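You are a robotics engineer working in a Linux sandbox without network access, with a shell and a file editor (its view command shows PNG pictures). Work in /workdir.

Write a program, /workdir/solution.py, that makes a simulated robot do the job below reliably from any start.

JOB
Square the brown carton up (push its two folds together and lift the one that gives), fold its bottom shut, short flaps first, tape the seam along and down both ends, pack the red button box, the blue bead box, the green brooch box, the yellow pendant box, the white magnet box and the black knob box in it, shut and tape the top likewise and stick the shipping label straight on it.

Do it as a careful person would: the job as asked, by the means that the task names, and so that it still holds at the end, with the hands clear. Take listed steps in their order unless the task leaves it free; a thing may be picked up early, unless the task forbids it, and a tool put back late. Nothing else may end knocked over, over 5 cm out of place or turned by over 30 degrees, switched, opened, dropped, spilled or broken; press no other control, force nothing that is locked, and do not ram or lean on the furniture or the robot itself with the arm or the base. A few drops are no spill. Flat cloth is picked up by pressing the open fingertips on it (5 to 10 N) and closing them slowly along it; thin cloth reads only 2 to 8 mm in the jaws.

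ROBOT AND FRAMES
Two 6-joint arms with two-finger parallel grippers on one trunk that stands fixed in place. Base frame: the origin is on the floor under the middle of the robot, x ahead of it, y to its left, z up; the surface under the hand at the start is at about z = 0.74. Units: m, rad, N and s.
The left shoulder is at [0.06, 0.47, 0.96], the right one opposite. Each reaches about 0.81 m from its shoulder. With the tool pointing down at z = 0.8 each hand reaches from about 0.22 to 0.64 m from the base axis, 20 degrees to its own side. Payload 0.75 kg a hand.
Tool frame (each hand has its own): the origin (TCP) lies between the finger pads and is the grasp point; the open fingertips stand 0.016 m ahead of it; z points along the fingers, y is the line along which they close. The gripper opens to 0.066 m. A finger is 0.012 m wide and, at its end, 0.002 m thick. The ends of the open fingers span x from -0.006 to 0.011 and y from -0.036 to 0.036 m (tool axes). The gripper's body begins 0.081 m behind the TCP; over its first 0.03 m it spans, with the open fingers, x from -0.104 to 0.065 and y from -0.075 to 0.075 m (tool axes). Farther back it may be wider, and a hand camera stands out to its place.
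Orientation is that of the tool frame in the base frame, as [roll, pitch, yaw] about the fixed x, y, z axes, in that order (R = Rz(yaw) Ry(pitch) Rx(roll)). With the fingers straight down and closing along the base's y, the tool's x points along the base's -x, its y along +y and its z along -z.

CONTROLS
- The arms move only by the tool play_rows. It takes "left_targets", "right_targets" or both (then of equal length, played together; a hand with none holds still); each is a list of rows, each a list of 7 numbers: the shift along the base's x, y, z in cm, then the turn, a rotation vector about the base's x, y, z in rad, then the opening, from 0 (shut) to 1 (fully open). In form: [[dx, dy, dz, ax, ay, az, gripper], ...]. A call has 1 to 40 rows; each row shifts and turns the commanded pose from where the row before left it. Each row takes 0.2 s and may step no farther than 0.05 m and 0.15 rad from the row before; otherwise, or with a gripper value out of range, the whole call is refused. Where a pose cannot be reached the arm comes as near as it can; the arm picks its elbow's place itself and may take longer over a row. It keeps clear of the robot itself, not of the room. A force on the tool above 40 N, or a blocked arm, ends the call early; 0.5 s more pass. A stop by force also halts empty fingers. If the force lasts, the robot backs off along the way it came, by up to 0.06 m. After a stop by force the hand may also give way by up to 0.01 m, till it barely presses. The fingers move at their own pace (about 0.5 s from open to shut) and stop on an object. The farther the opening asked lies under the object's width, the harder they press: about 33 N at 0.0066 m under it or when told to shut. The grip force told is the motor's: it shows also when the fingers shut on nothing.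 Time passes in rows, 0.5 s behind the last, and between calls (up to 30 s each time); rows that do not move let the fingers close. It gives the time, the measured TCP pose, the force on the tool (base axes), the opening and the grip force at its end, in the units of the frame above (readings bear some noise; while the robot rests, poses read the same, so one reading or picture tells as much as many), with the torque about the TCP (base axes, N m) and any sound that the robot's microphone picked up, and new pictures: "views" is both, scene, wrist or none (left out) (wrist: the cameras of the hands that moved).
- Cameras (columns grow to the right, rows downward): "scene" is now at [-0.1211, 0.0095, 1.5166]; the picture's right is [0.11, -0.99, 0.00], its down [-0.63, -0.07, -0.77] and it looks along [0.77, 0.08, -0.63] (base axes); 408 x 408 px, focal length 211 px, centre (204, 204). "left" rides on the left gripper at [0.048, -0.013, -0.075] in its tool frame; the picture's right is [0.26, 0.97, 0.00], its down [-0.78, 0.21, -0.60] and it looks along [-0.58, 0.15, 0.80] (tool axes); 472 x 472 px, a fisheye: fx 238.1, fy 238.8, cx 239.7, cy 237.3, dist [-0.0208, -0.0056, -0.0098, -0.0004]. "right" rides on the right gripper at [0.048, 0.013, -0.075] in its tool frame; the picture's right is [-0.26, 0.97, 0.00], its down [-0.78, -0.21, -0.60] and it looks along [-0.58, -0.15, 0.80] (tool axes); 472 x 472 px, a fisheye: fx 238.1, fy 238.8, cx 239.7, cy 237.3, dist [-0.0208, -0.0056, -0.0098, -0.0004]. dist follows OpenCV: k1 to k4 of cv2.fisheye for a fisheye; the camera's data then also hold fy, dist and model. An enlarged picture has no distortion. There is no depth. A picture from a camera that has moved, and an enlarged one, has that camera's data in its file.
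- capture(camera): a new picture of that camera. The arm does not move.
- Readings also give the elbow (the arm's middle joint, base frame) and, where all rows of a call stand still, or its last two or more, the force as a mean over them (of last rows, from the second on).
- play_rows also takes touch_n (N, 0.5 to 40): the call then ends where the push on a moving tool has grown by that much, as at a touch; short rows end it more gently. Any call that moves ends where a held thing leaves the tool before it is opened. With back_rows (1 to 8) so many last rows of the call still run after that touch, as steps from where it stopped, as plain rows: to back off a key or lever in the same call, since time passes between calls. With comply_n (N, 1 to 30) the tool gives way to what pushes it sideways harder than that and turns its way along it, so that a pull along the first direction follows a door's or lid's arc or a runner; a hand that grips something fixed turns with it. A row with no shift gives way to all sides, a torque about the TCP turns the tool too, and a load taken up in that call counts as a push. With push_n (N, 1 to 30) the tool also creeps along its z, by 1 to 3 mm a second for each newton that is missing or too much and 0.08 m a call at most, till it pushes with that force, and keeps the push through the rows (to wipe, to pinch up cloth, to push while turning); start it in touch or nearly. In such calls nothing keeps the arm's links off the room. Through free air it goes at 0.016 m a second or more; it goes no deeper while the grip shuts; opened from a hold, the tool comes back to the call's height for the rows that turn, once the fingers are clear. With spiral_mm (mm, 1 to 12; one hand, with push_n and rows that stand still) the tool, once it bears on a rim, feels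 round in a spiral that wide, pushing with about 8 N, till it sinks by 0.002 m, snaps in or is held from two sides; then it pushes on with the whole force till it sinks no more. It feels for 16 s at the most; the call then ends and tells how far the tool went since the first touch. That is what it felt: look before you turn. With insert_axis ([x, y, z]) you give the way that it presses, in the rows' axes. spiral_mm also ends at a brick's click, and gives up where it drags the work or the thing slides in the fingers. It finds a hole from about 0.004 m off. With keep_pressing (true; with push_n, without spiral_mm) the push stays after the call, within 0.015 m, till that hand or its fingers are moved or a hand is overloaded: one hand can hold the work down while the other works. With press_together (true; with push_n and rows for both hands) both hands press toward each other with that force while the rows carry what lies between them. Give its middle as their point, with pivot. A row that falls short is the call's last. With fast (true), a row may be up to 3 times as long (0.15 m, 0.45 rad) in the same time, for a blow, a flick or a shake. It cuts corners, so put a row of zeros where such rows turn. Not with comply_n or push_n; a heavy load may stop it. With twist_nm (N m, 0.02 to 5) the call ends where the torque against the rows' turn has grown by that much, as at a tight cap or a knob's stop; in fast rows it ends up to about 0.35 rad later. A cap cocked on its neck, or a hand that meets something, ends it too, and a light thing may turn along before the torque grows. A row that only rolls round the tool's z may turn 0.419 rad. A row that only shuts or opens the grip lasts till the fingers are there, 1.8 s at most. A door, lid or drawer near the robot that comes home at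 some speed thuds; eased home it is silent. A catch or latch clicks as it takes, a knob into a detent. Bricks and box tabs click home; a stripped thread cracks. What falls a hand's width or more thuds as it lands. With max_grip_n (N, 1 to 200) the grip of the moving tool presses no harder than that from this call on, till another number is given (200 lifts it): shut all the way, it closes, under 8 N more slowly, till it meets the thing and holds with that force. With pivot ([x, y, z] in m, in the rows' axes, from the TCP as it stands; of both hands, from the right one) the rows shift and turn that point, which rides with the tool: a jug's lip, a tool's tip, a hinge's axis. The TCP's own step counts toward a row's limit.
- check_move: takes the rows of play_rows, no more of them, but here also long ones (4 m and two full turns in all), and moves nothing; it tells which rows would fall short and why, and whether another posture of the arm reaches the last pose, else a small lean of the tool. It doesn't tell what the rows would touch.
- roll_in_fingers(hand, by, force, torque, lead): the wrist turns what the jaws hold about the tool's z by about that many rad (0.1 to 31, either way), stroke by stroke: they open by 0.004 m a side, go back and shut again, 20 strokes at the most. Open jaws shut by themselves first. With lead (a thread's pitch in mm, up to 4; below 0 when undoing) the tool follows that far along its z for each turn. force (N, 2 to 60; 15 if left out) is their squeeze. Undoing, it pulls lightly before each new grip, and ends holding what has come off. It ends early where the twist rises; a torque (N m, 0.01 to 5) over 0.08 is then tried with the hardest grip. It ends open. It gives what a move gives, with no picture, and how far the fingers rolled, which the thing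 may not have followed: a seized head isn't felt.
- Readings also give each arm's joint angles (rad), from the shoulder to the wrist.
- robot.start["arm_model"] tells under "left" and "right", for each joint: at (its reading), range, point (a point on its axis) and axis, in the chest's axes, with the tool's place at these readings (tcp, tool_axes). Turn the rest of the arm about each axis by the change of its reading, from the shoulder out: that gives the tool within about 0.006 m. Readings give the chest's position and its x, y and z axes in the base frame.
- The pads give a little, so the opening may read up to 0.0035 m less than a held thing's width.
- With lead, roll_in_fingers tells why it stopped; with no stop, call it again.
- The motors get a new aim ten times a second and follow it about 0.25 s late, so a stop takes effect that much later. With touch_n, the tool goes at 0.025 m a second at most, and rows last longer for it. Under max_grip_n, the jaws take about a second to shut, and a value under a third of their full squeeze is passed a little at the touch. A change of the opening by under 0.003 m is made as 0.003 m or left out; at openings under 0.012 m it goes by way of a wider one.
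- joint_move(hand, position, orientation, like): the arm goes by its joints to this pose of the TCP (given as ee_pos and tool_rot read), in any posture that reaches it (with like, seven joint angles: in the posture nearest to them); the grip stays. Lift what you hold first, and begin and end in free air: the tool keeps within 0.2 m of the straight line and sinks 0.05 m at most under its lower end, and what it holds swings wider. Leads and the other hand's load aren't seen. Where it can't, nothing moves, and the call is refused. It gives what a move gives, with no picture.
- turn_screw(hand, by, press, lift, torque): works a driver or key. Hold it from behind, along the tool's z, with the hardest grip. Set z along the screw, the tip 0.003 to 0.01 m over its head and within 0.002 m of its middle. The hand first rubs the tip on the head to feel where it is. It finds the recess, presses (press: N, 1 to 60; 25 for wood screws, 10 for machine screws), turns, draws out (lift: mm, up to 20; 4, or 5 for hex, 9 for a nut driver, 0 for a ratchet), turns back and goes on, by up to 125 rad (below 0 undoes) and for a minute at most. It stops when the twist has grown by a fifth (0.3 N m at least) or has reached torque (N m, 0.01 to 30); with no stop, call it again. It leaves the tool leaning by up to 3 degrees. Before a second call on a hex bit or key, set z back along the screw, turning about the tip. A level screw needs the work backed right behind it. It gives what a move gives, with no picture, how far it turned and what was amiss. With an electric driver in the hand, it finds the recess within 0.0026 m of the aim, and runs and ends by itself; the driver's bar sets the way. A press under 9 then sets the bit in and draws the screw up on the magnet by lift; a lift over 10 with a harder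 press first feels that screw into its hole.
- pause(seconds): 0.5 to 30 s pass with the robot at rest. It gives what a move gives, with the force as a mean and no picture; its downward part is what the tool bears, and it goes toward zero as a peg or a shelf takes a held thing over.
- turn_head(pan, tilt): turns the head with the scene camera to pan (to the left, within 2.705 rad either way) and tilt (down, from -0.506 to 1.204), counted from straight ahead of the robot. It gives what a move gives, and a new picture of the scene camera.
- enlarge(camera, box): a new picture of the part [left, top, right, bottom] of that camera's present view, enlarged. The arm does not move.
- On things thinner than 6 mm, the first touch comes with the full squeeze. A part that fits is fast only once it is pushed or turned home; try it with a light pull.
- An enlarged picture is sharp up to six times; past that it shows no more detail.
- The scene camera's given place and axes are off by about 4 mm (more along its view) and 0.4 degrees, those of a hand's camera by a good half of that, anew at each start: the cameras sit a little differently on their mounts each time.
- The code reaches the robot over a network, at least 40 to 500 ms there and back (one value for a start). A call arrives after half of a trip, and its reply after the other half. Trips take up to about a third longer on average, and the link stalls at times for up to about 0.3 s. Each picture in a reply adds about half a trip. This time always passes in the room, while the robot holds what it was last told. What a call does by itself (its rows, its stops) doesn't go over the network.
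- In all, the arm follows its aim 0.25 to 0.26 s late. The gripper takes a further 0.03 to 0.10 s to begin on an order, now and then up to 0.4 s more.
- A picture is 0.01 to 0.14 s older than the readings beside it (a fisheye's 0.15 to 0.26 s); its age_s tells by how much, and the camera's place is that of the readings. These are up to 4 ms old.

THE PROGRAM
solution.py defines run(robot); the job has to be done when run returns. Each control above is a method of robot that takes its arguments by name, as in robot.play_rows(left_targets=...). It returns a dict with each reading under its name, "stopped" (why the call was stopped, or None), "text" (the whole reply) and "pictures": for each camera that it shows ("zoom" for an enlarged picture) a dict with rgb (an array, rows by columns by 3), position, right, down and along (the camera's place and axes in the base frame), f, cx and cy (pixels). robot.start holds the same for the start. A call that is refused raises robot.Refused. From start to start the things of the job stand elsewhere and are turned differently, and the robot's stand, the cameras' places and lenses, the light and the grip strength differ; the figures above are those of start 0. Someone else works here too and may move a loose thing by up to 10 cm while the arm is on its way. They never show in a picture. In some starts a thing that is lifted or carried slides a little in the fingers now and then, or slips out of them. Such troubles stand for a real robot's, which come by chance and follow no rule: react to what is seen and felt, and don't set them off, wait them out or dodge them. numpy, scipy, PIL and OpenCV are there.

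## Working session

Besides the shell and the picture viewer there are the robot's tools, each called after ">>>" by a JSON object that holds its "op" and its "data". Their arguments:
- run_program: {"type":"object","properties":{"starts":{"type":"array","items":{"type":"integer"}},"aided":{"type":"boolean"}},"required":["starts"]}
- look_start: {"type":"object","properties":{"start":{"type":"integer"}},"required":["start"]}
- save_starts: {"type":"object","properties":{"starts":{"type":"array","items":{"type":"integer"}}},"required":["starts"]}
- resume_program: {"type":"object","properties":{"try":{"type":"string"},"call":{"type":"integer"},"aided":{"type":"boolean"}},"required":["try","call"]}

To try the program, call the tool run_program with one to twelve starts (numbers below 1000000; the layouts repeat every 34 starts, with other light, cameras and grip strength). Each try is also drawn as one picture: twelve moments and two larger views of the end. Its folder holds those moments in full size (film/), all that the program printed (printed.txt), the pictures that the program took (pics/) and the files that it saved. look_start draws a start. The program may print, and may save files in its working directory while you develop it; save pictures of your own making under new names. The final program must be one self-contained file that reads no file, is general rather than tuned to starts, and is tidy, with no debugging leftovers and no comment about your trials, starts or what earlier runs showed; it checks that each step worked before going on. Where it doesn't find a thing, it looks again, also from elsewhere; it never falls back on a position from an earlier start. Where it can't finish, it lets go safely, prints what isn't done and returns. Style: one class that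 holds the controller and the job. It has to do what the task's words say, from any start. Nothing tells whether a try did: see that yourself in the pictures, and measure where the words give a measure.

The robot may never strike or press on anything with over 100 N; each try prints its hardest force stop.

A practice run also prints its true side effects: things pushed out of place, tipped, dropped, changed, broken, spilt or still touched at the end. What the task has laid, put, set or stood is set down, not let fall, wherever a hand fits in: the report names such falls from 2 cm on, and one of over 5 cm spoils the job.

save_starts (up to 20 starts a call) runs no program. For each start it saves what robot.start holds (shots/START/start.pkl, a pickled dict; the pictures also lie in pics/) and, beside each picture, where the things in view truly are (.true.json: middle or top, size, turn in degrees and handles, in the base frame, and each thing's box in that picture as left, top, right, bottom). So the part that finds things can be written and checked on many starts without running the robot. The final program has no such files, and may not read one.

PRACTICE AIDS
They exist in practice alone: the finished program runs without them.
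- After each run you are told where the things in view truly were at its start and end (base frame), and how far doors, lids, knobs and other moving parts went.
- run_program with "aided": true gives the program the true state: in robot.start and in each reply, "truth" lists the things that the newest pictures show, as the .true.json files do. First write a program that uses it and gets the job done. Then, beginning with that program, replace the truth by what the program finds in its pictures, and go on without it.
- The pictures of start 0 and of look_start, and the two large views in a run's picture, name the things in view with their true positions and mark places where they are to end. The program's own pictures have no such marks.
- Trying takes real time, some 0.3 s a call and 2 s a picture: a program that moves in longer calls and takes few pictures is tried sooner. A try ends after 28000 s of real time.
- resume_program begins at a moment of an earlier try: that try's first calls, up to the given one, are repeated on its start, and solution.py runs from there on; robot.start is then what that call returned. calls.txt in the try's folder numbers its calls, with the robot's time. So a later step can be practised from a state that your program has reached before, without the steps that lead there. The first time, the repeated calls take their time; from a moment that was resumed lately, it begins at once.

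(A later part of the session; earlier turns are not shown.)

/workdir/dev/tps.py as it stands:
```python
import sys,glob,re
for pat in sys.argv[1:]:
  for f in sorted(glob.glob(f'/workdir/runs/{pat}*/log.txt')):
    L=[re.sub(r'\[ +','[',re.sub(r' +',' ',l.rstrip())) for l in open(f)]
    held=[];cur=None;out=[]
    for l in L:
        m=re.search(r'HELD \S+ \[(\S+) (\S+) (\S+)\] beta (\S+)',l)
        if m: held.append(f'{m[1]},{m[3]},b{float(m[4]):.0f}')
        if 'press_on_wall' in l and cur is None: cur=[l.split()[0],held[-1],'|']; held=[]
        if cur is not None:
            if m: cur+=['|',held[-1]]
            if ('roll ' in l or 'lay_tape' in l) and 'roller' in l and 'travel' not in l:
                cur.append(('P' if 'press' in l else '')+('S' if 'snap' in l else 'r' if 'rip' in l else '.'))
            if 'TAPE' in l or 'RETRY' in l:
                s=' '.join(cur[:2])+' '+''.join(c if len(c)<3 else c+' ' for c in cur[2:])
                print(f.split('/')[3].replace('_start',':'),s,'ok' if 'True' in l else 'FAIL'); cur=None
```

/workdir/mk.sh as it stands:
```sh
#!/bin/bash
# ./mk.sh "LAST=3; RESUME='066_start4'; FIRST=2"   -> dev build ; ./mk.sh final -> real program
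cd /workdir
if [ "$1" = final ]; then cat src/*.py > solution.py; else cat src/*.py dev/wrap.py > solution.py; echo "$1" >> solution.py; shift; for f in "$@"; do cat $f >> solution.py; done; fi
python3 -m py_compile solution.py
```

```bash
cd /workdir && python3 dev/tps.py 114; python3 dev/tl2.py 114 | cut -c1-70
```

```text
114:231 t366 41,10,b24 |P.P.P.rr.rrr|46,12,b25 ..PrP.P.r.S ok
114:231 t867 38,17,b27 |PrPSP.Sr.rr.|43,21,b30 ..PrPrP..SS ok
114:232 t374 38,12,b30 |P.PrP.rr.rr.|41,15,b33 .Prr.S ok
114:232 t921 38,13,b32 |PrP.Sr.rr.|37,18,b41 .Pr.SS ok
114:239 t346 39,13,b30 |P.P.P.rr.rr.|41,19,b37 ..PrPrP...S ok
114:239 t835 36,17,b34 |P.PSP.Sr.rr.|39,19,b40 .PrrSS ok
114:243 t365 39,11,b29 |P.PrP.rr.rrr|48,16,b32 .PSP.P.r.S FAIL
114:243 t549 38,14,b24 |P.PrP.rr.rr...PrP.P...S ok
114:243 t1064 38,14,b32 |PrP.P.rr.Sr...P.P.P...S FAIL
114:243 t1239 39,14,b32 |PrPSP.rr.Sr.|41,19,b39 .PrP.P.rSS FAIL
114:243 t1407 38,13,b32 |PrP.P.rr.rr.|58,24,b28 ..P.P.P...S ok
114:258 t492 38,12,b30 |P.PrP.rr.rrr|41,15,b35 ..PSP.P..rS FAIL
114:258 t664 42,14,b30 |P.PrP.rr.rr.|45,23,b42 ..PrP.P..rS ok
114:258 t1176 40,19,b34 |P.PrP.Sr.rr.|43,21,b40 ..PrP.P..SS ok
114:260 t457 39,12,b27 |Prrr.rr.|39,12,b30 .Pr.rS ok
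114:260 t883 35,14,b34 |PrP.P.rr.rr.|36,15,b38 ..Pr.rS ok
114:231 inv ###############################... G25 46,12,b25 e-1 P101,
114:231 upr .################################# G25 43,21,b30 e-3 P101,
114:232 inv ###############################... G21 41,15,b33 e-7 P105,
114:232 upr ################################## G21 37,18,b41 e-4 P106,
114:239 inv ###############################... G21 41,19,b37 e-12 P98,
114:239 upr ################################## G21 39,19,b40 e-8 P104,
114:243 inv ##############################.... G24 38,14,b24 e-4 P101,
114:243 upr ################################## G24 58,24,b28 e-7 P100,
114:258 inv ##############################.... G22 45,23,b42 e+2 P99,-
114:258 upr ################################## G22 43,21,b40 e+4 P100,
114:260 inv ##############################.... G33 39,12,b30 e-0 P109,
114:260 upr ################################## G33 36,15,b38 e+1 P107,
```

```bash
cd /workdir && ./mk.sh final && wc solution.py && awk 'length>120' solution.py | head && grep -n -i -E "debug|truth|trial|pickle|open\(|imwrite|LIMIT|TODO" solution.py | head -20; python3 -m pyflakes solution.py 2>&1 | head; cp solution.py /tmp/final_115.py; rm -rf /tmp/src_115; cp -r src /tmp/src_115; diff /tmp/final_110.py solution.py
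```

```text
  2114  13086 111344 solution.py
603:                    trial = score(values + sign * change)
604:                    if trial <= best:
606:                    best, values = trial, values + sign * change
1228:    def crack_open(self, goal, aim_off):
1290:                self.crack_open(goal, aims.pop(0))
python3.13: No module named pyflakes
478c478,479
< # A thing is found by laying the edges of its shape, some blocks and rings, on those of a picture.
---
> # A thing is found by laying the edges of its shape, some blocks and figures, on those of a picture.
> # A figure is a line of complex numbers on a plane, and shows from the front of that plane only.
520c521
<     (blocks, rings), eye = shape, view.position
---
>     (blocks, figures), eye = shape, view.position
530,532c531,534
<     for centre, own, radius in (ring for ring in rings if (eye - ring[0]) @ ring[1][:, 2] > 0):
<         angles = np.linspace(0, 360, int(2 * np.pi * radius / spacing) + 9)
<         corners = centre + radius * np.c_[cos(angles), sin(angles)] @ own[:, :2].T
---
>     for centre, own, line in (figure for figure in figures if (eye - figure[0]) @ figure[1][:, 2] > 0):
>         run = np.r_[0, np.cumsum(np.abs(np.diff(line)))]
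>         line = np.interp(np.linspace(0, run[-1], int(run[-1] / spacing) + 9), run, line)
>         corners = centre + np.c_[line.real, line.imag] @ own[:, :2].T
633a636,639
> def arc(radius, first=0, last=360):
>     return radius * np.exp(1j * np.radians(np.linspace(first, last, 73)))
> 
> 
635c641,644
<     """The handle, and the rims of the roll, its hub and its cap."""
---
>     """The handle and the rims of the roll, its hub and its cap; on the back a plate covers most of them."""
>     plate = np.array([-78 - 45j, -78 + 10j, 28 + 10j, 103 - 56j, 97 - 68j, 40 - 56j, -78 - 45j]) / 1000
>     figures = ((0.024, arc(0.055)), (0.024, arc(0.037)), (0.03, arc(0.0145)),
>                (-0.024, arc(0.055, -12, 170)), (-0.024, arc(0.037, 5, 165)), (-0.029, plate))
637,638c646,647
<             [(origin + axes @ (GUN_ROLL + height * UP), np.sign(height) * axes, radius)
<              for height, radius in ((0.024, 0.055), (0.024, 0.037), (0.03, 0.0145), (-0.024, 0.055), (-0.024, 0.037))])
---
>             [(origin + axes @ (GUN_ROLL + height * UP), axes * (1, 1, np.sign(height)), line)
>              for height, line in figures])
649c658
<     return placed([lid, tray], centre, axes), sticker_shows * [(centre + BOX_HALF[2] * axes[:, 2], axes, 0.0225)]
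---
>     return placed([lid, tray], centre, axes), sticker_shows * [(centre + BOX_HALF[2] * axes[:, 2], axes, arc(0.0225))]
1090c1099,1101
<         for place, enough in zip(places, (30, 20, 8)):
---
>         if thing.name == GUN and (glimpse := fit_fallen(looks, thing, obstacles)).quality > 16:
>             places.insert(0, glimpse.centre)
>         for place, enough in zip(places, (70, 70, 25) if thing.name == GUN else (30, 20, 8)):
1177c1188
<                 + [(0.109, height) for height in np.linspace(-0.004, -0.026, 8)])
---
>                 + [(0.109, height) for height in np.linspace(-0.004, -0.052, 17)])
1484c1495
<         if min(self.carton.flaps[NEAR_FLAP], self.carton.flaps[FAR_FLAP]) < 36:
---
>         if min(self.carton.flaps[NEAR_FLAP], self.carton.flaps[FAR_FLAP]) < 42:
1566,1569c1577,1579
<     def plan_regrip(self):
<         """A grip on the fallen gun's handle, and the same with the gun on its board, righted as far as can be."""
<         def waypoint(gun, grip):
<             return gun.centre + axes_of(gun) @ vec(-0.06, GUN_GRIP[1], 0), axes_of(gun) @ grip, 0.8
---
>     @staticmethod
>     def regripping(gun, grip, back=0.0):
>         return gun.centre + axes_of(gun) @ (vec(-0.06, GUN_GRIP[1], 0) - back * grip[:, 2]), axes_of(gun) @ grip, 0.8
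1570a1581,1582
>     def plan_regrip(self):
>         """A grip on the fallen gun's handle, and the gun on its board, righted as far as that grip allows."""
1572c1584
<             return self.fitness(RIGHT, waypoint(gun, grip), obstacles + blocks_of(gun)[1:]) > 0.5
---
>             return self.fitness(RIGHT, self.regripping(gun, grip), obstacles + blocks_of(gun)[1:]) > 0.5
1583c1595
<                     return waypoint(self.gun, grip), waypoint(goal, grip), goal
---
>                     return grip, goal
1600,1602c1612,1615
<             (start, tool, opening), (end, end_tool, _), goal = plan
<             self.travel(right=(start - 0.07 * tool[:, 2], tool, opening))
<             self.gun.lost_at = self.gun.centre
---
>             grip, goal = plan
>             self.travel(right=self.regripping(self.gun, grip, 0.07))
>             self.gun = changed(fit_loose(self.hand_look(RIGHT), self.gun, 0.02) or self.gun, lost_at=self.gun.centre)
>             (start, tool, opening), (end, end_tool, _) = (self.regripping(gun, grip) for gun in (self.gun, goal))
1656c1669,1670
<         A twist tilts the hand farther than the gun, which presses the roller on."""
---
>         A twist tilts the hand farther than the gun, which presses the roller on. Tilted far back,
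>         the gun tends to slew in the jaws under that push, so its nose is aimed a little the other way."""
1659c1673
<         axes = np.c_[nose, np.cross(-v, nose), -v]
---
>         axes = np.c_[nose, np.cross(-v, nose), -v] @ rot_y(np.interp(tilt, (0, 50), (0, 6)))
1710c1724,1726
<         self.roll((-0.088, -0.032, -8, 0, twist))
---
>         # The more twist a weak grip needs, the lower the roller hangs.
>         rise = -0.0008 * twist
>         self.roll((-0.088, rise - 0.032, -8, 0, twist))
1712c1728
<         self.roll((-0.088, -0.004, -8, 0, twist), (-0.09, 0.022, -8))
---
>         self.roll((-0.088, rise - 0.004, -8, 0, twist), (-0.09, 0.022, -8))
2030,2031c2046
<             if self.width(hand) < 0.015 and (self.held_box if hand == LEFT else self.held_gun):
<                 self.note_loss(hand)
---
>             self.note_if_empty(hand)
2040a2056
>             self.note_if_empty(hand)
2042,2043c2058,2061
<     def note_loss(self, hand):
<         if hand == LEFT:
---
>     def note_if_empty(self, hand):
>         if self.width(hand) >= 0.015:
>             return
>         if hand == LEFT and self.held_box:
2046c2064
<         else:
---
>         if hand == RIGHT and self.held_gun:
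```

>>> {"op": "run_program", "data": {"starts": [270,271,272,273,274,275,276,277,278,279,280,281]}}

```text
start 270: the program ran to its end; ended at 929 s after 474 calls; force stops 0; side effects: none; picture: runs/115_start270/film.png
truly, at the start (base frame, m): red button box middle [0.395, 0.447, 0.769], turned -87.0 degrees; brown carton inside top [0.423, 0.15, 0.818], turned -90.0 degrees; blue bead box middle [0.395, 0.353, 0.769], turned -94.0 degrees; green brooch box middle [0.485, 0.447, 0.769], turned -89.0 degrees; yellow pendant box middle [0.485, 0.353, 0.769], turned -87.0 degrees; white magnet box middle [0.575, 0.447, 0.769], turned -94.0 degrees; black knob box middle [0.575, 0.353, 0.769], turned -89.0 degrees; shipping label middle [0.5, -0.357, 0.827], turned -90.0 degrees; brown carton back bottom flap middle [0.379, 0.0, 0.751], turned to 0.0 degrees (shut 90.0, open 0.0); brown carton front bottom flap middle [0.379, 0.15, 0.742], turned to 0.0 degrees (shut 90.0, open 0.0); brown carton back wall middle [0.465, 0.0, 0.751], turned to 178.0 degrees (shut 90.0, open 0.0); brown carton left bottom flap middle [0.383, 0.18, 0.748], turned to 0.0 degrees (shut 90.0, open 0.0); order board middle [0.485, 0.4, 0.746], turned -90.0 degrees; brown carton left wall middle [0.465, 0.18, 0.748], turned to 2.0 degrees (shut 90.0, open 0.0); brown carton back top flap middle [0.552, 0.0, 0.751], turned to 0.0 degrees (shut 90.0, open 0.0); brown carton left top flap middle [0.548, 0.18, 0.748], turned to 0.0 degrees (shut 90.0, open 0.0)
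truly, at the end (base frame, m): brown carton middle [0.46, 0.048, 0.79], turned -38.0 degrees; black knob box middle [0.387, -0.043, 0.76], turned -127.0 degrees; shipping label middle [0.397, -0.031, 0.84], turned -128.0 degrees; brown carton back top flap middle [0.392, -0.045, 0.838], turned to 90.3 degrees (shut 90.0, open 0.0); brown carton right top flap middle [0.468, -0.056, 0.834], turned to 89.9 degrees (shut 90.0, open 0.0); red tape gun middle [0.507, -0.207, 0.781], turned 0.0 degrees; brown carton back wall middle [0.368, -0.075, 0.79], turned to 91.3 degrees (shut 90.0, open 0.0); label feeder middle [0.526, -0.357, 0.789], turned -90.0 degrees; tape board middle [0.505, -0.285, 0.746], turned -90.0 degrees; brown carton right wall middle [0.499, -0.079, 0.79], turned to 88.7 degrees (shut 90.0, open 0.0); order board middle [0.485, 0.4, 0.746], turned -90.0 degrees; brown carton left top flap middle [0.361, 0.03, 0.834], turned to 89.9 degrees (shut 90.0, open 0.0); brown carton front top flap middle [0.437, 0.018, 0.838], turned to 90.3 degrees (shut 90.0, open 0.0); brown carton left wall middle [0.33, 0.052, 0.79], turned to 88.7 degrees (shut 90.0, open 0.0)
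truly, parts that move: brown carton back bottom flap turns from 90 (shut) to 0 (open) degrees: 0 at the start, -1.7 to 90.3 on the way, 90 at the end; brown carton front bottom flap turns from 90 (shut) to 0 (open) degrees: 0 at the start, -0.1 to 90.3 on the way, 90 at the end; brown carton back wall turns from 90 (shut) to 0 (open) degrees: 178 at the start, 45 to 178 on the way, 91.3 at the end; brown carton left bottom flap turns from 90 (shut) to 0 (open) degrees: 0 at the start, 0 to 106.7 on the way, 89.7 at the end; brown carton left wall turns from 90 (shut) to 0 (open) degrees: 2 at the start, 2 to 135 on the way, 88.7 at the end; brown carton back top flap turns from 90 (shut) to 0 (open) degrees: 0 at the start, -69.3 to 90.3 on the way, 90.3 at the end; brown carton left top flap turns from 90 (shut) to 0 (open) degrees: 0 at the start, 0 to 106.8 on the way, 89.9 at the end; brown carton front top flap turns from 90 (shut) to 0 (open) degrees: 0 at the start, -67.5 to 90.3 on the way, 90.3 at the end

start 271: the program ran to its end; ended at 1345 s after 639 calls; force stops 0; side effects: none; picture: runs/115_start271/film.png
truly, at the start (base frame, m): brown carton middle [0.385, 0.083, 0.742], turned -82.0 degrees; red button box middle [0.365, 0.37, 0.769], turned -87.0 degrees; brown carton inside top [0.344, 0.077, 0.818], turned -82.0 degrees; blue bead box middle [0.364, 0.276, 0.769], turned -94.0 degrees; green brooch box middle [0.455, 0.369, 0.769], turned -89.0 degrees; yellow pendant box middle [0.454, 0.275, 0.769], turned -87.0 degrees; white magnet box middle [0.545, 0.368, 0.769], turned -94.0 degrees; black knob box middle [0.544, 0.274, 0.769], turned -89.0 degrees; shipping label middle [0.434, -0.392, 0.827], turned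 -88.0 degrees; brown carton back bottom flap middle [0.321, -0.077, 0.751], turned to 0.0 degrees (shut 90.0, open 0.0); brown carton front bottom flap middle [0.3, 0.071, 0.742], turned to 0.0 degrees (shut 90.0, open 0.0); brown carton left bottom flap middle [0.299, 0.102, 0.748], turned to 0.0 degrees (shut 90.0, open 0.0); brown carton back wall middle [0.406, -0.065, 0.751], turned to 178.0 degrees (shut 90.0, open 0.0); brown carton left wall middle [0.381, 0.113, 0.748], turned to 2.0 degrees (shut 90.0, open 0.0); brown carton back top flap middle [0.492, -0.053, 0.751], turned to 0.0 degrees (shut 90.0, open 0.0); order board middle [0.454, 0.322, 0.746], turned -90.0 degrees
truly, at the end (base frame, m): brown carton middle [0.473, 0.039, 0.79], turned -40.0 degrees; black knob box middle [0.393, -0.055, 0.76], turned -128.0 degrees; shipping label middle [0.41, -0.041, 0.84], turned -129.0 degrees; red tape gun middle [0.436, -0.246, 0.781], turned 2.0 degrees; brown carton back top flap middle [0.402, -0.053, 0.838], turned to 90.3 degrees (shut 90.0, open 0.0); brown carton right top flap middle [0.478, -0.066, 0.834], turned to 90.0 degrees (shut 90.0, open 0.0); label feeder middle [0.46, -0.391, 0.789], turned -88.0 degrees; order board middle [0.454, 0.322, 0.746], turned -90.0 degrees; brown carton back wall middle [0.378, -0.082, 0.79], turned to 91.6 degrees (shut 90.0, open 0.0); tape board middle [0.437, -0.32, 0.746], turned -88.0 degrees; brown carton right wall middle [0.507, -0.09, 0.79], turned to 88.4 degrees (shut 90.0, open 0.0); brown carton left top flap middle [0.373, 0.023, 0.834], turned to 90.0 degrees (shut 90.0, open 0.0); brown carton front top flap middle [0.448, 0.009, 0.838], turned to 90.2 degrees (shut 90.0, open 0.0); brown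 carton left wall middle [0.343, 0.046, 0.79], turned to 88.4 degrees (shut 90.0, open 0.0)
truly, parts that move: brown carton back bottom flap turns from 90 (shut) to 0 (open) degrees: 0 at the start, -1.6 to 90.3 on the way, 90 at the end; brown carton front bottom flap turns from 90 (shut) to 0 (open) degrees: 0 at the start, -0.8 to 90.3 on the way, 90 at the end; brown carton left bottom flap turns from 90 (shut) to 0 (open) degrees: 0 at the start, 0 to 108.9 on the way, 89.7 at the end; brown carton back wall turns from 90 (shut) to 0 (open) degrees: 178 at the start, 45 to 178 on the way, 91.6 at the end; brown carton left wall turns from 90 (shut) to 0 (open) degrees: 2 at the start, 2 to 135 on the way, 88.4 at the end; brown carton back top flap turns from 90 (shut) to 0 (open) degrees: 0 at the start, -70.2 to 90.3 on the way, 90.3 at the end; brown carton left top flap turns from 90 (shut) to 0 (open) degrees: 0 at the start, 0 to 108.1 on the way, 90 at the end; brown carton front top flap turns from 90 (shut) to 0 (open) degrees: 0 at the start, -71.3 to 90.3 on the way, 90.2 at the end

start 272: the program ran to its end; ended at 1053 s after 481 calls; force stops 0; side effects: none; picture: runs/115_start272/film.png
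truly, at the start (base frame, m): red button box middle [0.393, 0.474, 0.769], turned -82.0 degrees; brown carton inside top [0.462, 0.195, 0.818], turned -105.0 degrees; blue bead box middle [0.402, 0.381, 0.769], turned -89.0 degrees; green brooch box middle [0.483, 0.483, 0.769], turned -84.0 degrees; yellow pendant box middle [0.492, 0.389, 0.769], turned -82.0 degrees; white magnet box middle [0.572, 0.491, 0.769], turned -89.0 degrees; black knob box middle [0.581, 0.398, 0.769], turned -84.0 degrees; shipping label middle [0.493, -0.32, 0.827], turned -87.0 degrees; brown carton back bottom flap middle [0.381, 0.062, 0.751], turned to 0.0 degrees (shut 90.0, open 0.0); brown carton back wall middle [0.464, 0.039, 0.751], turned to 178.0 degrees (shut 90.0, open 0.0); order board middle [0.487, 0.436, 0.746], turned -85.0 degrees; brown carton left bottom flap middle [0.431, 0.234, 0.748], turned to 0.0 degrees (shut 90.0, open 0.0); brown carton front bottom flap middle [0.419, 0.206, 0.742], turned to 0.0 degrees (shut 90.0, open 0.0); brown carton left wall middle [0.511, 0.213, 0.748], turned to 2.0 degrees (shut 90.0, open 0.0); brown carton back top flap middle [0.548, 0.017, 0.751], turned to 0.0 degrees (shut 90.0, open 0.0); red tape gun middle [0.49, -0.173, 0.781], turned 3.0 degrees
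truly, at the end (base frame, m): brown carton middle [0.464, 0.082, 0.79], turned -39.0 degrees; black knob box middle [0.397, -0.009, 0.76], turned -129.0 degrees; shipping label middle [0.401, 0.003, 0.84], turned -127.0 degrees; label feeder middle [0.519, -0.319, 0.789], turned -87.0 degrees; brown carton left top flap middle [0.364, 0.065, 0.834], turned to 90.0 degrees (shut 90.0, open 0.0); red tape gun middle [0.491, -0.173, 0.781], turned 3.0 degrees; tape board middle [0.495, -0.248, 0.746], turned -87.0 degrees; brown carton front top flap middle [0.44, 0.053, 0.838], turned to 90.2 degrees (shut 90.0, open 0.0); brown carton back top flap middle [0.395, -0.01, 0.838], turned to 90.3 degrees (shut 90.0, open 0.0); brown carton left wall middle [0.334, 0.088, 0.79], turned to 88.2 degrees (shut 90.0, open 0.0); brown carton right top flap middle [0.47, -0.023, 0.834], turned to 90.0 degrees (shut 90.0, open 0.0); brown carton back wall middle [0.37, -0.04, 0.79], turned to 91.8 degrees (shut 90.0, open 0.0); order board middle [0.487, 0.436, 0.746], turned -85.0 degrees; brown carton right wall middle [0.5, -0.046, 0.79], turned to 88.2 degrees (shut 90.0, open 0.0)
truly, parts that move: brown carton back bottom flap turns from 90 (shut) to 0 (open) degrees: 0 at the start, -1.7 to 90.3 on the way, 90 at the end; brown carton back wall turns from 90 (shut) to 0 (open) degrees: 178 at the start, 45 to 178 on the way, 91.8 at the end; brown carton left bottom flap turns from 90 (shut) to 0 (open) degrees: 0 at the start, 0 to 107.6 on the way, 89.7 at the end; brown carton front bottom flap turns from 90 (shut) to 0 (open) degrees: 0 at the start, -1.5 to 90.3 on the way, 90 at the end; brown carton left wall turns from 90 (shut) to 0 (open) degrees: 2 at the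 start, 2 to 135 on the way, 88.2 at the end; brown carton back top flap turns from 90 (shut) to 0 (open) degrees: 0 at the start, -72.6 to 90.3 on the way, 90.3 at the end; brown carton left top flap turns from 90 (shut) to 0 (open) degrees: 0 at the start, 0 to 105.4 on the way, 90 at the end; brown carton front top flap turns from 90 (shut) to 0 (open) degrees: 0 at the start, -70.2 to 90.3 on the way, 90.2 at the end

start 273: the program ran to its end; ended at 933 s after 471 calls; force stops 0; side effects: none; picture: runs/115_start273/film.png
truly, at the start (base frame, m): brown carton middle [0.449, 0.072, 0.742], turned -122.0 degrees; red button box middle [0.468, 0.457, 0.769], turned -177.0 degrees; brown carton inside top [0.414, 0.095, 0.818], turned -122.0 degrees; blue bead box middle [0.374, 0.457, 0.769], turned 176.0 degrees; green brooch box middle [0.468, 0.367, 0.769], turned -179.0 degrees; yellow pendant box middle [0.374, 0.367, 0.769], turned -177.0 degrees; white magnet box middle [0.467, 0.277, 0.769], turned 176.0 degrees; black knob box middle [0.373, 0.277, 0.769], turned -179.0 degrees; shipping label middle [0.445, -0.469, 0.827], turned -86.0 degrees; order board middle [0.421, 0.367, 0.746], turned 180.0 degrees; brown carton back bottom flap middle [0.297, -0.01, 0.751], turned to 0.0 degrees (shut 90.0, open 0.0); brown carton back wall middle [0.371, -0.055, 0.751], turned to 178.0 degrees (shut 90.0, open 0.0); brown carton left bottom flap middle [0.395, 0.141, 0.748], turned to 0.0 degrees (shut 90.0, open 0.0); brown carton front bottom flap middle [0.376, 0.118, 0.742], turned to 0.0 degrees (shut 90.0, open 0.0); brown carton back top flap middle [0.444, -0.1, 0.751], turned to 0.0 degrees (shut 90.0, open 0.0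); brown carton left wall middle [0.465, 0.098, 0.748], turned to 2.0 degrees (shut 90.0, open 0.0)
truly, at the end (base frame, m): brown carton middle [0.464, 0.055, 0.79], turned -39.0 degrees; black knob box middle [0.396, -0.036, 0.76], turned 142.0 degrees; shipping label middle [0.401, -0.027, 0.84], turned -129.0 degrees; red tape gun middle [0.448, -0.328, 0.781], turned 4.0 degrees; brown carton back top flap middle [0.395, -0.037, 0.838], turned to 90.3 degrees (shut 90.0, open 0.0); order board middle [0.421, 0.367, 0.746], turned 180.0 degrees; brown carton right top flap middle [0.471, -0.05, 0.834], turned to 90.0 degrees (shut 90.0, open 0.0); brown carton back wall middle [0.371, -0.067, 0.79], turned to 91.5 degrees (shut 90.0, open 0.0); brown carton left top flap middle [0.365, 0.038, 0.834], turned to 90.0 degrees (shut 90.0, open 0.0); brown carton right wall middle [0.501, -0.073, 0.79], turned to 88.5 degrees (shut 90.0, open 0.0); tape board middle [0.445, -0.397, 0.746], turned -86.0 degrees; brown carton left wall middle [0.334, 0.061, 0.79], turned to 88.5 degrees (shut 90.0, open 0.0); brown carton front top flap middle [0.441, 0.025, 0.838], turned to 90.2 degrees (shut 90.0, open 0.0); label feeder middle [0.471, -0.467, 0.789], turned -86.0 degrees; orange t-shirt middle [0.659, 0.521, 0.775], its own corners (two of the hem, then the upper outer ends) [[0.579, 0.526, 0.742], [0.656, 0.545, 0.741], [0.676, 0.421, 0.741], [0.599, 0.593, 0.743]], the middle of its top edge [0.752, 0.469, 0.742], 18% lying open
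truly, parts that move: brown carton back bottom flap turns from 90 (shut) to 0 (open) degrees: 0 at the start, -1.6 to 90.3 on the way, 90 at the end; brown carton back wall turns from 90 (shut) to 0 (open) degrees: 178 at the start, 45 to 178 on the way, 91.5 at the end; brown carton left bottom flap turns from 90 (shut) to 0 (open) degrees: 0 at the start, 0 to 106.4 on the way, 89.7 at the end; brown carton front bottom flap turns from 90 (shut) to 0 (open) degrees: 0 at the start, -0.5 to 90.3 on the way, 90 at the end; brown carton back top flap turns from 90 (shut) to 0 (open) degrees: 0 at the start, -74.7 to 90.3 on the way, 90.3 at the end; brown carton left wall turns from 90 (shut) to 0 (open) degrees: 2 at the start, 2 to 135 on the way, 88.5 at the end; brown carton right bottom flap turns from 90 (shut) to 0 (open) degrees: -0 at the start, -0 to 92.8 on the way, 89.7 at the end; brown carton left top flap turns from 90 (shut) to 0 (open) degrees: 0 at the start, 0 to 105.3 on the way, 90 at the end

start 274: the program ran to its end; ended at 1054 s after 489 calls; force stops 0; side effects: none; picture: runs/115_start274/film.png
truly, at the start (base frame, m): brown carton middle [0.409, 0.036, 0.742], turned -67.0 degrees; red button box middle [0.307, 0.333, 0.769], turned -86.0 degrees; brown carton inside top [0.37, 0.019, 0.818], turned -67.0 degrees; blue bead box middle [0.309, 0.239, 0.769], turned -93.0 degrees; green brooch box middle [0.397, 0.334, 0.769], turned -88.0 degrees; yellow pendant box middle [0.399, 0.24, 0.769], turned -86.0 degrees; white magnet box middle [0.487, 0.336, 0.769], turned -93.0 degrees; black knob box middle [0.489, 0.242, 0.769], turned -88.0 degrees; shipping label middle [0.413, -0.472, 0.827], turned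 -87.0 degrees; brown carton left bottom flap middle [0.321, 0.031, 0.748], turned to 0.0 degrees (shut 90.0, open 0.0); brown carton front bottom flap middle [0.33, 0.002, 0.742], turned to 0.0 degrees (shut 90.0, open 0.0); brown carton left wall middle [0.397, 0.064, 0.748], turned to 2.0 degrees (shut 90.0, open 0.0); brown carton back bottom flap middle [0.389, -0.136, 0.751], turned to 0.0 degrees (shut 90.0, open 0.0); brown carton back wall middle [0.468, -0.102, 0.751], turned to 178.0 degrees (shut 90.0, open 0.0); brown carton left top flap middle [0.472, 0.096, 0.748], turned to 0.0 degrees (shut 90.0, open 0.0); brown carton front top flap middle [0.488, 0.07, 0.742], turned to 0.0 degrees (shut 90.0, open 0.0)
truly, at the end (base frame, m): brown carton middle [0.46, 0.053, 0.79], turned -38.0 degrees; blue bead box middle [0.485, -0.035, 0.764], turned -40.0 degrees; black knob box middle [0.389, -0.04, 0.76], turned -129.0 degrees; shipping label middle [0.397, -0.028, 0.84], turned -128.0 degrees; red tape gun middle [0.408, -0.328, 0.781], turned 3.0 degrees; order board middle [0.398, 0.287, 0.746], turned -89.0 degrees; brown carton back top flap middle [0.391, -0.04, 0.838], turned to 90.2 degrees (shut 90.0, open 0.0); brown carton right top flap middle [0.467, -0.052, 0.834], turned to 89.9 degrees (shut 90.0, open 0.0); brown carton back wall middle [0.367, -0.07, 0.79], turned to 91.4 degrees (shut 90.0, open 0.0); brown carton right wall middle [0.497, -0.075, 0.79], turned to 88.6 degrees (shut 90.0, open 0.0); brown carton left top flap middle [0.36, 0.035, 0.834], turned to 89.9 degrees (shut 90.0, open 0.0); tape board middle [0.413, -0.399, 0.746], turned -87.0 degrees; brown carton front top flap middle [0.436, 0.023, 0.838], turned to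 90.2 degrees (shut 90.0, open 0.0); brown carton left wall middle [0.33, 0.058, 0.79], turned to 88.6 degrees (shut 90.0, open 0.0); label feeder middle [0.439, -0.47, 0.789], turned -87.0 degrees; orange t-shirt middle [0.609, 0.521, 0.775], its own corners (two of the hem, then the upper outer ends) [[0.529, 0.526, 0.742], [0.606, 0.545, 0.741], [0.626, 0.421, 0.741], [0.549, 0.593, 0.743]], the middle of its top edge [0.702, 0.469, 0.742], 18% lying open
truly, parts that move: brown carton left bottom flap turns from 90 (shut) to 0 (open) degrees: 0 at the start, 0 to 107.9 on the way, 89.7 at the end; brown carton front bottom flap turns from 90 (shut) to 0 (open) degrees: 0 at the start, 0 to 90.3 on the way, 90 at the end; brown carton left wall turns from 90 (shut) to 0 (open) degrees: 2 at the start, 2 to 135 on the way, 88.6 at the end; brown carton back bottom flap turns from 90 (shut) to 0 (open) degrees: 0 at the start, -1.6 to 90.3 on the way, 90 at the end; brown carton back wall turns from 90 (shut) to 0 (open) degrees: 178 at the start, 45 to 178 on the way, 91.4 at the end; brown carton left top flap turns from 90 (shut) to 0 (open) degrees: 0 at the start, 0 to 105.8 on the way, 89.9 at the end; brown carton front top flap turns from 90 (shut) to 0 (open) degrees: 0 at the start, -69.4 to 90.3 on the way, 90.2 at the end; brown carton back top flap turns from 90 (shut) to 0 (open) degrees: 0 at the start, -72 to 90.3 on the way, 90.2 at the end

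start 275: the program ran to its end; ended at 1045 s after 506 calls; force stops 0; side effects: none; picture: runs/115_start275/film.png
truly, at the start (base frame, m): brown carton middle [0.422, 0.026, 0.742], turned -87.0 degrees; red button box middle [0.349, 0.339, 0.769], turned -90.0 degrees; brown carton inside top [0.38, 0.024, 0.818], turned -87.0 degrees; blue bead box middle [0.345, 0.245, 0.769], turned -97.0 degrees; green brooch box middle [0.439, 0.334, 0.769], turned -92.0 degrees; yellow pendant box middle [0.434, 0.24, 0.769], turned -90.0 degrees; white magnet box middle [0.529, 0.329, 0.769], turned -97.0 degrees; black knob box middle [0.524, 0.235, 0.769], turned -92.0 degrees; shipping label middle [0.435, -0.449, 0.827], turned -91.0 degrees; brown carton back bottom flap middle [0.343, -0.128, 0.751], turned to 0.0 degrees (shut 90.0, open 0.0); brown carton back wall middle [0.429, -0.124, 0.751], turned to 178.0 degrees (shut 90.0, open 0.0); brown carton front bottom flap middle [0.336, 0.022, 0.742], turned to 0.0 degrees (shut 90.0, open 0.0); brown carton left bottom flap middle [0.338, 0.052, 0.748], turned to 0.0 degrees (shut 90.0, open 0.0); brown carton left wall middle [0.42, 0.056, 0.748], turned to 2.0 degrees (shut 90.0, open 0.0); brown carton back top flap middle [0.515, -0.12, 0.751], turned to 0.0 degrees (shut 90.0, open 0.0); brown carton front top flap middle [0.508, 0.03, 0.742], turned to 0.0 degrees (shut 90.0, open 0.0)
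truly, at the end (base frame, m): brown carton middle [0.462, 0.052, 0.79], turned -39.0 degrees; black knob box middle [0.392, -0.038, 0.76], turned -128.0 degrees; shipping label middle [0.401, -0.033, 0.84], turned -130.0 degrees; red tape gun middle [0.448, -0.304, 0.781], turned -1.0 degrees; order board middle [0.437, 0.287, 0.746], turned -93.0 degrees; brown carton back top flap middle [0.392, -0.04, 0.838], turned to 90.3 degrees (shut 90.0, open 0.0); brown carton right top flap middle [0.468, -0.053, 0.834], turned to 90.0 degrees (shut 90.0, open 0.0); brown carton back wall middle [0.368, -0.069, 0.79], turned to 91.3 degrees (shut 90.0, open 0.0); tape board middle [0.441, -0.377, 0.746], turned -91.0 degrees; brown carton right wall middle [0.498, -0.076, 0.79], turned to 88.7 degrees (shut 90.0, open 0.0); label feeder middle [0.461, -0.45, 0.789], turned -91.0 degrees; brown carton left top flap middle [0.362, 0.035, 0.834], turned to 90.0 degrees (shut 90.0, open 0.0); brown carton left wall middle [0.332, 0.058, 0.79], turned to 88.7 degrees (shut 90.0, open 0.0); brown carton front top flap middle [0.438, 0.022, 0.838], turned to 90.2 degrees (shut 90.0, open 0.0); orange t-shirt middle [0.659, 0.521, 0.775], its own corners (two of the hem, then the upper outer ends) [[0.579, 0.526, 0.742], [0.656, 0.545, 0.741], [0.676, 0.421, 0.741], [0.599, 0.593, 0.743]], the middle of its top edge [0.752, 0.469, 0.742], 18% lying open
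truly, parts that move: brown carton back bottom flap turns from 90 (shut) to 0 (open) degrees: 0 at the start, -1.6 to 90.3 on the way, 90 at the end; brown carton back wall turns from 90 (shut) to 0 (open) degrees: 178 at the start, 45 to 178 on the way, 91.3 at the end; brown carton front bottom flap turns from 90 (shut) to 0 (open) degrees: 0 at the start, -0.1 to 90.3 on the way, 90 at the end; brown carton left bottom flap turns from 90 (shut) to 0 (open) degrees: 0 at the start, 0 to 106.8 on the way, 89.7 at the end; brown carton left wall turns from 90 (shut) to 0 (open) degrees: 2 at the start, 2 to 135 on the way, 88.7 at the end; brown carton back top flap turns from 90 (shut) to 0 (open) degrees: 0 at the start, -64.4 to 90.3 on the way, 90.3 at the end; brown carton front top flap turns from 90 (shut) to 0 (open) degrees: 0 at the start, -67.7 to 90.3 on the way, 90.2 at the end; brown carton left top flap turns from 90 (shut) to 0 (open) degrees: 0 at the start, 0 to 106.4 on the way, 90 at the end

start 276: the program ran to its end; ended at 1059 s after 517 calls; force stops 0; side effects: none; picture: runs/115_start276/film.png
truly, at the start (base frame, m): red button box middle [0.395, 0.397, 0.769], turned -87.0 degrees; brown carton inside top [0.423, 0.1, 0.818], turned -90.0 degrees; blue bead box middle [0.395, 0.303, 0.769], turned -94.0 degrees; green brooch box middle [0.485, 0.397, 0.769], turned -89.0 degrees; yellow pendant box middle [0.485, 0.303, 0.769], turned -87.0 degrees; white magnet box middle [0.575, 0.397, 0.769], turned -94.0 degrees; black knob box middle [0.575, 0.303, 0.769], turned -89.0 degrees; shipping label middle [0.5, -0.407, 0.827], turned -90.0 degrees; brown carton back bottom flap middle [0.379, -0.05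, 0.751], turned to 0.0 degrees (shut 90.0, open 0.0); brown carton back wall middle [0.466, -0.05, 0.751], turned to 178.0 degrees (shut 90.0, open 0.0); brown carton front bottom flap middle [0.379, 0.1, 0.742], turned to 0.0 degrees (shut 90.0, open 0.0); brown carton left bottom flap middle [0.383, 0.13, 0.748], turned to 0.0 degrees (shut 90.0, open 0.0); brown carton left wall middle [0.465, 0.13, 0.748], turned to 2.0 degrees (shut 90.0, open 0.0); order board middle [0.485, 0.35, 0.746], turned -90.0 degrees; brown carton back top flap middle [0.552, -0.05, 0.751], turned to 0.0 degrees (shut 90.0, open 0.0); brown carton front top flap middle [0.552, 0.1, 0.742], turned to 0.0 degrees (shut 90.0, open 0.0)
truly, at the end (base frame, m): brown carton middle [0.468, 0.043, 0.79], turned -39.0 degrees; black knob box middle [0.399, -0.046, 0.76], turned -129.0 degrees; shipping label middle [0.4, -0.042, 0.84], turned -131.0 degrees; brown carton back top flap middle [0.398, -0.049, 0.838], turned to 90.3 degrees (shut 90.0, open 0.0); brown carton right top flap middle [0.473, -0.062, 0.834], turned to 89.9 degrees (shut 90.0, open 0.0); red tape gun middle [0.505, -0.259, 0.781], turned 0.0 degrees; brown carton back wall middle [0.374, -0.079, 0.79], turned to 91.8 degrees (shut 90.0, open 0.0); order board middle [0.485, 0.35, 0.746], turned -90.0 degrees; brown carton right wall middle [0.504, -0.086, 0.79], turned to 88.2 degrees (shut 90.0, open 0.0); tape board middle [0.505, -0.335, 0.746], turned -90.0 degrees; label feeder middle [0.526, -0.407, 0.789], turned -90.0 degrees; brown carton left top flap middle [0.369, 0.027, 0.834], turned to 89.9 degrees (shut 90.0, open 0.0); brown carton front top flap middle [0.444, 0.013, 0.838], turned to 90.2 degrees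 (shut 90.0, open 0.0); brown carton left wall middle [0.338, 0.05, 0.79], turned to 88.2 degrees (shut 90.0, open 0.0)
truly, parts that move: brown carton back bottom flap turns from 90 (shut) to 0 (open) degrees: 0 at the start, -1.6 to 90.3 on the way, 90 at the end; brown carton back wall turns from 90 (shut) to 0 (open) degrees: 178 at the start, 45 to 178 on the way, 91.8 at the end; brown carton front bottom flap turns from 90 (shut) to 0 (open) degrees: 0 at the start, -1.5 to 90.3 on the way, 90 at the end; brown carton left bottom flap turns from 90 (shut) to 0 (open) degrees: 0 at the start, 0 to 109.8 on the way, 89.7 at the end; brown carton left wall turns from 90 (shut) to 0 (open) degrees: 2 at the start, 2 to 135 on the way, 88.2 at the end; brown carton back top flap turns from 90 (shut) to 0 (open) degrees: 0 at the start, -75.7 to 90.3 on the way, 90.3 at the end; brown carton front top flap turns from 90 (shut) to 0 (open) degrees: 0 at the start, -68.3 to 90.3 on the way, 90.2 at the end; brown carton left top flap turns from 90 (shut) to 0 (open) degrees: 0 at the start, 0 to 107.7 on the way, 89.9 at the end

start 277: the program ran to its end; ended at 1110 s after 480 calls; force stops 0; side effects: none; picture: runs/115_start277/film.png
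truly, at the start (base frame, m): brown carton middle [0.427, 0.058, 0.742], turned -77.0 degrees; red button box middle [0.347, 0.351, 0.769], turned -88.0 degrees; brown carton inside top [0.386, 0.049, 0.818], turned -77.0 degrees; blue bead box middle [0.345, 0.257, 0.769], turned -95.0 degrees; green brooch box middle [0.437, 0.349, 0.769], turned -90.0 degrees; yellow pendant box middle [0.435, 0.255, 0.769], turned -88.0 degrees; white magnet box middle [0.527, 0.347, 0.769], turned -95.0 degrees; black knob box middle [0.525, 0.253, 0.769], turned -90.0 degrees; shipping label middle [0.428, -0.473, 0.827], turned -89.0 degrees; brown carton back bottom flap middle [0.378, -0.107, 0.751], turned to 0.0 degrees (shut 90.0, open 0.0); brown carton front bottom flap middle [0.343, 0.038, 0.742], turned to 0.0 degrees (shut 90.0, open 0.0); brown carton left bottom flap middle [0.34, 0.069, 0.748], turned to 0.0 degrees (shut 90.0, open 0.0); brown carton back wall middle [0.462, -0.087, 0.751], turned to 178.0 degrees (shut 90.0, open 0.0); brown carton left wall middle [0.42, 0.088, 0.748], turned to 2.0 degrees (shut 90.0, open 0.0); order board middle [0.436, 0.302, 0.746], turned -91.0 degrees; brown carton back top flap middle [0.546, -0.067, 0.751], turned to 0.0 degrees (shut 90.0, open 0.0)
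truly, at the end (base frame, m): brown carton middle [0.465, 0.052, 0.79], turned -39.0 degrees; black knob box middle [0.399, -0.034, 0.76], turned -128.0 degrees; shipping label middle [0.399, -0.028, 0.84], turned -128.0 degrees; red tape gun middle [0.435, -0.324, 0.781], turned 1.0 degrees; brown carton back top flap middle [0.395, -0.039, 0.838], turned to 90.2 degrees (shut 90.0, open 0.0); order board middle [0.436, 0.302, 0.746], turned -91.0 degrees; brown carton right top flap middle [0.471, -0.052, 0.834], turned to 89.9 degrees (shut 90.0, open 0.0); brown carton back wall middle [0.371, -0.069, 0.79], turned to 91.0 degrees (shut 90.0, open 0.0); brown carton right wall middle [0.501, -0.076, 0.79], turned to 89.0 degrees (shut 90.0, open 0.0); tape board middle [0.432, -0.401, 0.746], turned -89.0 degrees; brown carton left top flap middle [0.365, 0.035, 0.834], turned to 89.9 degrees (shut 90.0, open 0.0); label feeder middle [0.454, -0.473, 0.789], turned -89.0 degrees; brown carton left wall middle [0.335, 0.059, 0.79], turned to 89.0 degrees (shut 90.0, open 0.0); brown carton front top flap middle [0.441, 0.023, 0.838], turned to 90.2 degrees (shut 90.0, open 0.0); orange t-shirt middle [0.659, 0.521, 0.775], its own corners (two of the hem, then the upper outer ends) [[0.579, 0.526, 0.742], [0.656, 0.545, 0.741], [0.676, 0.422, 0.741], [0.599, 0.593, 0.743]], the middle of its top edge [0.752, 0.469, 0.742], 18% lying open; carton leaflet middle [0.709, 0.073, 0.873], turned -89.0 degrees
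truly, parts that move: brown carton back bottom flap turns from 90 (shut) to 0 (open) degrees: 0 at the start, -1.6 to 90.3 on the way, 90 at the end; brown carton front bottom flap turns from 90 (shut) to 0 (open) degrees: 0 at the start, -0.9 to 90.3 on the way, 90 at the end; brown carton left bottom flap turns from 90 (shut) to 0 (open) degrees: 0 at the start, 0 to 107.8 on the way, 89.7 at the end; brown carton back wall turns from 90 (shut) to 0 (open) degrees: 178 at the start, 45 to 178 on the way, 91 at the end; brown carton left wall turns from 90 (shut) to 0 (open) degrees: 2 at the start, 2 to 135 on the way, 89 at the end; brown carton back top flap turns from 90 (shut) to 0 (open) degrees: 0 at the start, -66.6 to 90.3 on the way, 90.2 at the end; brown carton left top flap turns from 90 (shut) to 0 (open) degrees: 0 at the start, 0 to 106.7 on the way, 89.9 at the end; brown carton front top flap turns from 90 (shut) to 0 (open) degrees: 0 at the start, -71.4 to 90.3 on the way, 90.2 at the end

start 278: the program ran to its end; ended at 968 s after 450 calls; force stops 0; side effects: none; picture: runs/115_start278/film.png
truly, at the start (base frame, m): red button box middle [0.396, 0.338, 0.769], turned -82.0 degrees; brown carton inside top [0.406, 0.065, 0.818], turned -103.0 degrees; blue bead box middle [0.404, 0.244, 0.769], turned -89.0 degrees; green brooch box middle [0.485, 0.346, 0.769], turned -84.0 degrees; yellow pendant box middle [0.494, 0.252, 0.769], turned -82.0 degrees; white magnet box middle [0.575, 0.354, 0.769], turned -89.0 degrees; black knob box middle [0.583, 0.26, 0.769], turned -84.0 degrees; shipping label middle [0.483, -0.435, 0.827], turned -91.0 degrees; brown carton back bottom flap middle [0.329, -0.071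, 0.751], turned to 0.0 degrees (shut 90.0, open 0.0); brown carton back wall middle [0.413, -0.09, 0.751], turned to 178.0 degrees (shut 90.0, open 0.0); brown carton front bottom flap middle [0.363, 0.075, 0.742], turned to 0.0 degrees (shut 90.0, open 0.0); brown carton back top flap middle [0.497, -0.11, 0.751], turned to 0.0 degrees (shut 90.0, open 0.0); brown carton left bottom flap middle [0.374, 0.104, 0.748], turned to 0.0 degrees (shut 90.0, open 0.0); brown carton left wall middle [0.454, 0.085, 0.748], turned to 2.0 degrees (shut 90.0, open 0.0); brown carton front top flap middle [0.531, 0.036, 0.742], turned to 0.0 degrees (shut 90.0, open 0.0); brown carton left top flap middle [0.534, 0.066, 0.748], turned to 0.0 degrees (shut 90.0, open 0.0)
truly, at the end (base frame, m): brown carton middle [0.47, 0.051, 0.79], turned -38.0 degrees; black knob box middle [0.402, -0.042, 0.76], turned -127.0 degrees; shipping label middle [0.408, -0.033, 0.84], turned -128.0 degrees; brown carton back top flap middle [0.401, -0.042, 0.838], turned to 90.3 degrees (shut 90.0, open 0.0); red tape gun middle [0.492, -0.291, 0.781], turned -2.0 degrees; brown carton right top flap middle [0.477, -0.054, 0.834], turned to 90.0 degrees (shut 90.0, open 0.0); brown carton back wall middle [0.378, -0.072, 0.79], turned to 91.6 degrees (shut 90.0, open 0.0); order board middle [0.489, 0.299, 0.746], turned -85.0 degrees; brown carton right wall middle [0.507, -0.077, 0.79], turned to 88.4 degrees (shut 90.0, open 0.0); tape board middle [0.489, -0.363, 0.746], turned -91.0 degrees; brown carton left top flap middle [0.371, 0.033, 0.834], turned to 90.0 degrees (shut 90.0, open 0.0); label feeder middle [0.509, -0.435, 0.789], turned -91.0 degrees; brown carton front top flap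 middle [0.446, 0.021, 0.838], turned to 90.3 degrees (shut 90.0, open 0.0); brown carton left wall middle [0.34, 0.055, 0.79], turned to 88.4 degrees (shut 90.0, open 0.0)
truly, parts that move: brown carton back bottom flap turns from 90 (shut) to 0 (open) degrees: 0 at the start, -1.6 to 90.3 on the way, 90 at the end; brown carton back wall turns from 90 (shut) to 0 (open) degrees: 178 at the start, 45 to 178 on the way, 91.6 at the end; brown carton front bottom flap turns from 90 (shut) to 0 (open) degrees: 0 at the start, 0 to 90.3 on the way, 90 at the end; brown carton back top flap turns from 90 (shut) to 0 (open) degrees: 0 at the start, -66.3 to 90.3 on the way, 90.3 at the end; brown carton left bottom flap turns from 90 (shut) to 0 (open) degrees: 0 at the start, 0 to 108.6 on the way, 89.7 at the end; brown carton left wall turns from 90 (shut) to 0 (open) degrees: 2 at the start, 2 to 135 on the way, 88.4 at the end; brown carton front top flap turns from 90 (shut) to 0 (open) degrees: 0 at the start, -69.3 to 90.3 on the way, 90.3 at the end; brown carton left top flap turns from 90 (shut) to 0 (open) degrees: 0 at the start, 0 to 107 on the way, 90 at the end

start 279: the program ran to its end; ended at 1152 s after 521 calls; force stops 0; side effects: none; picture: runs/115_start279/film.png
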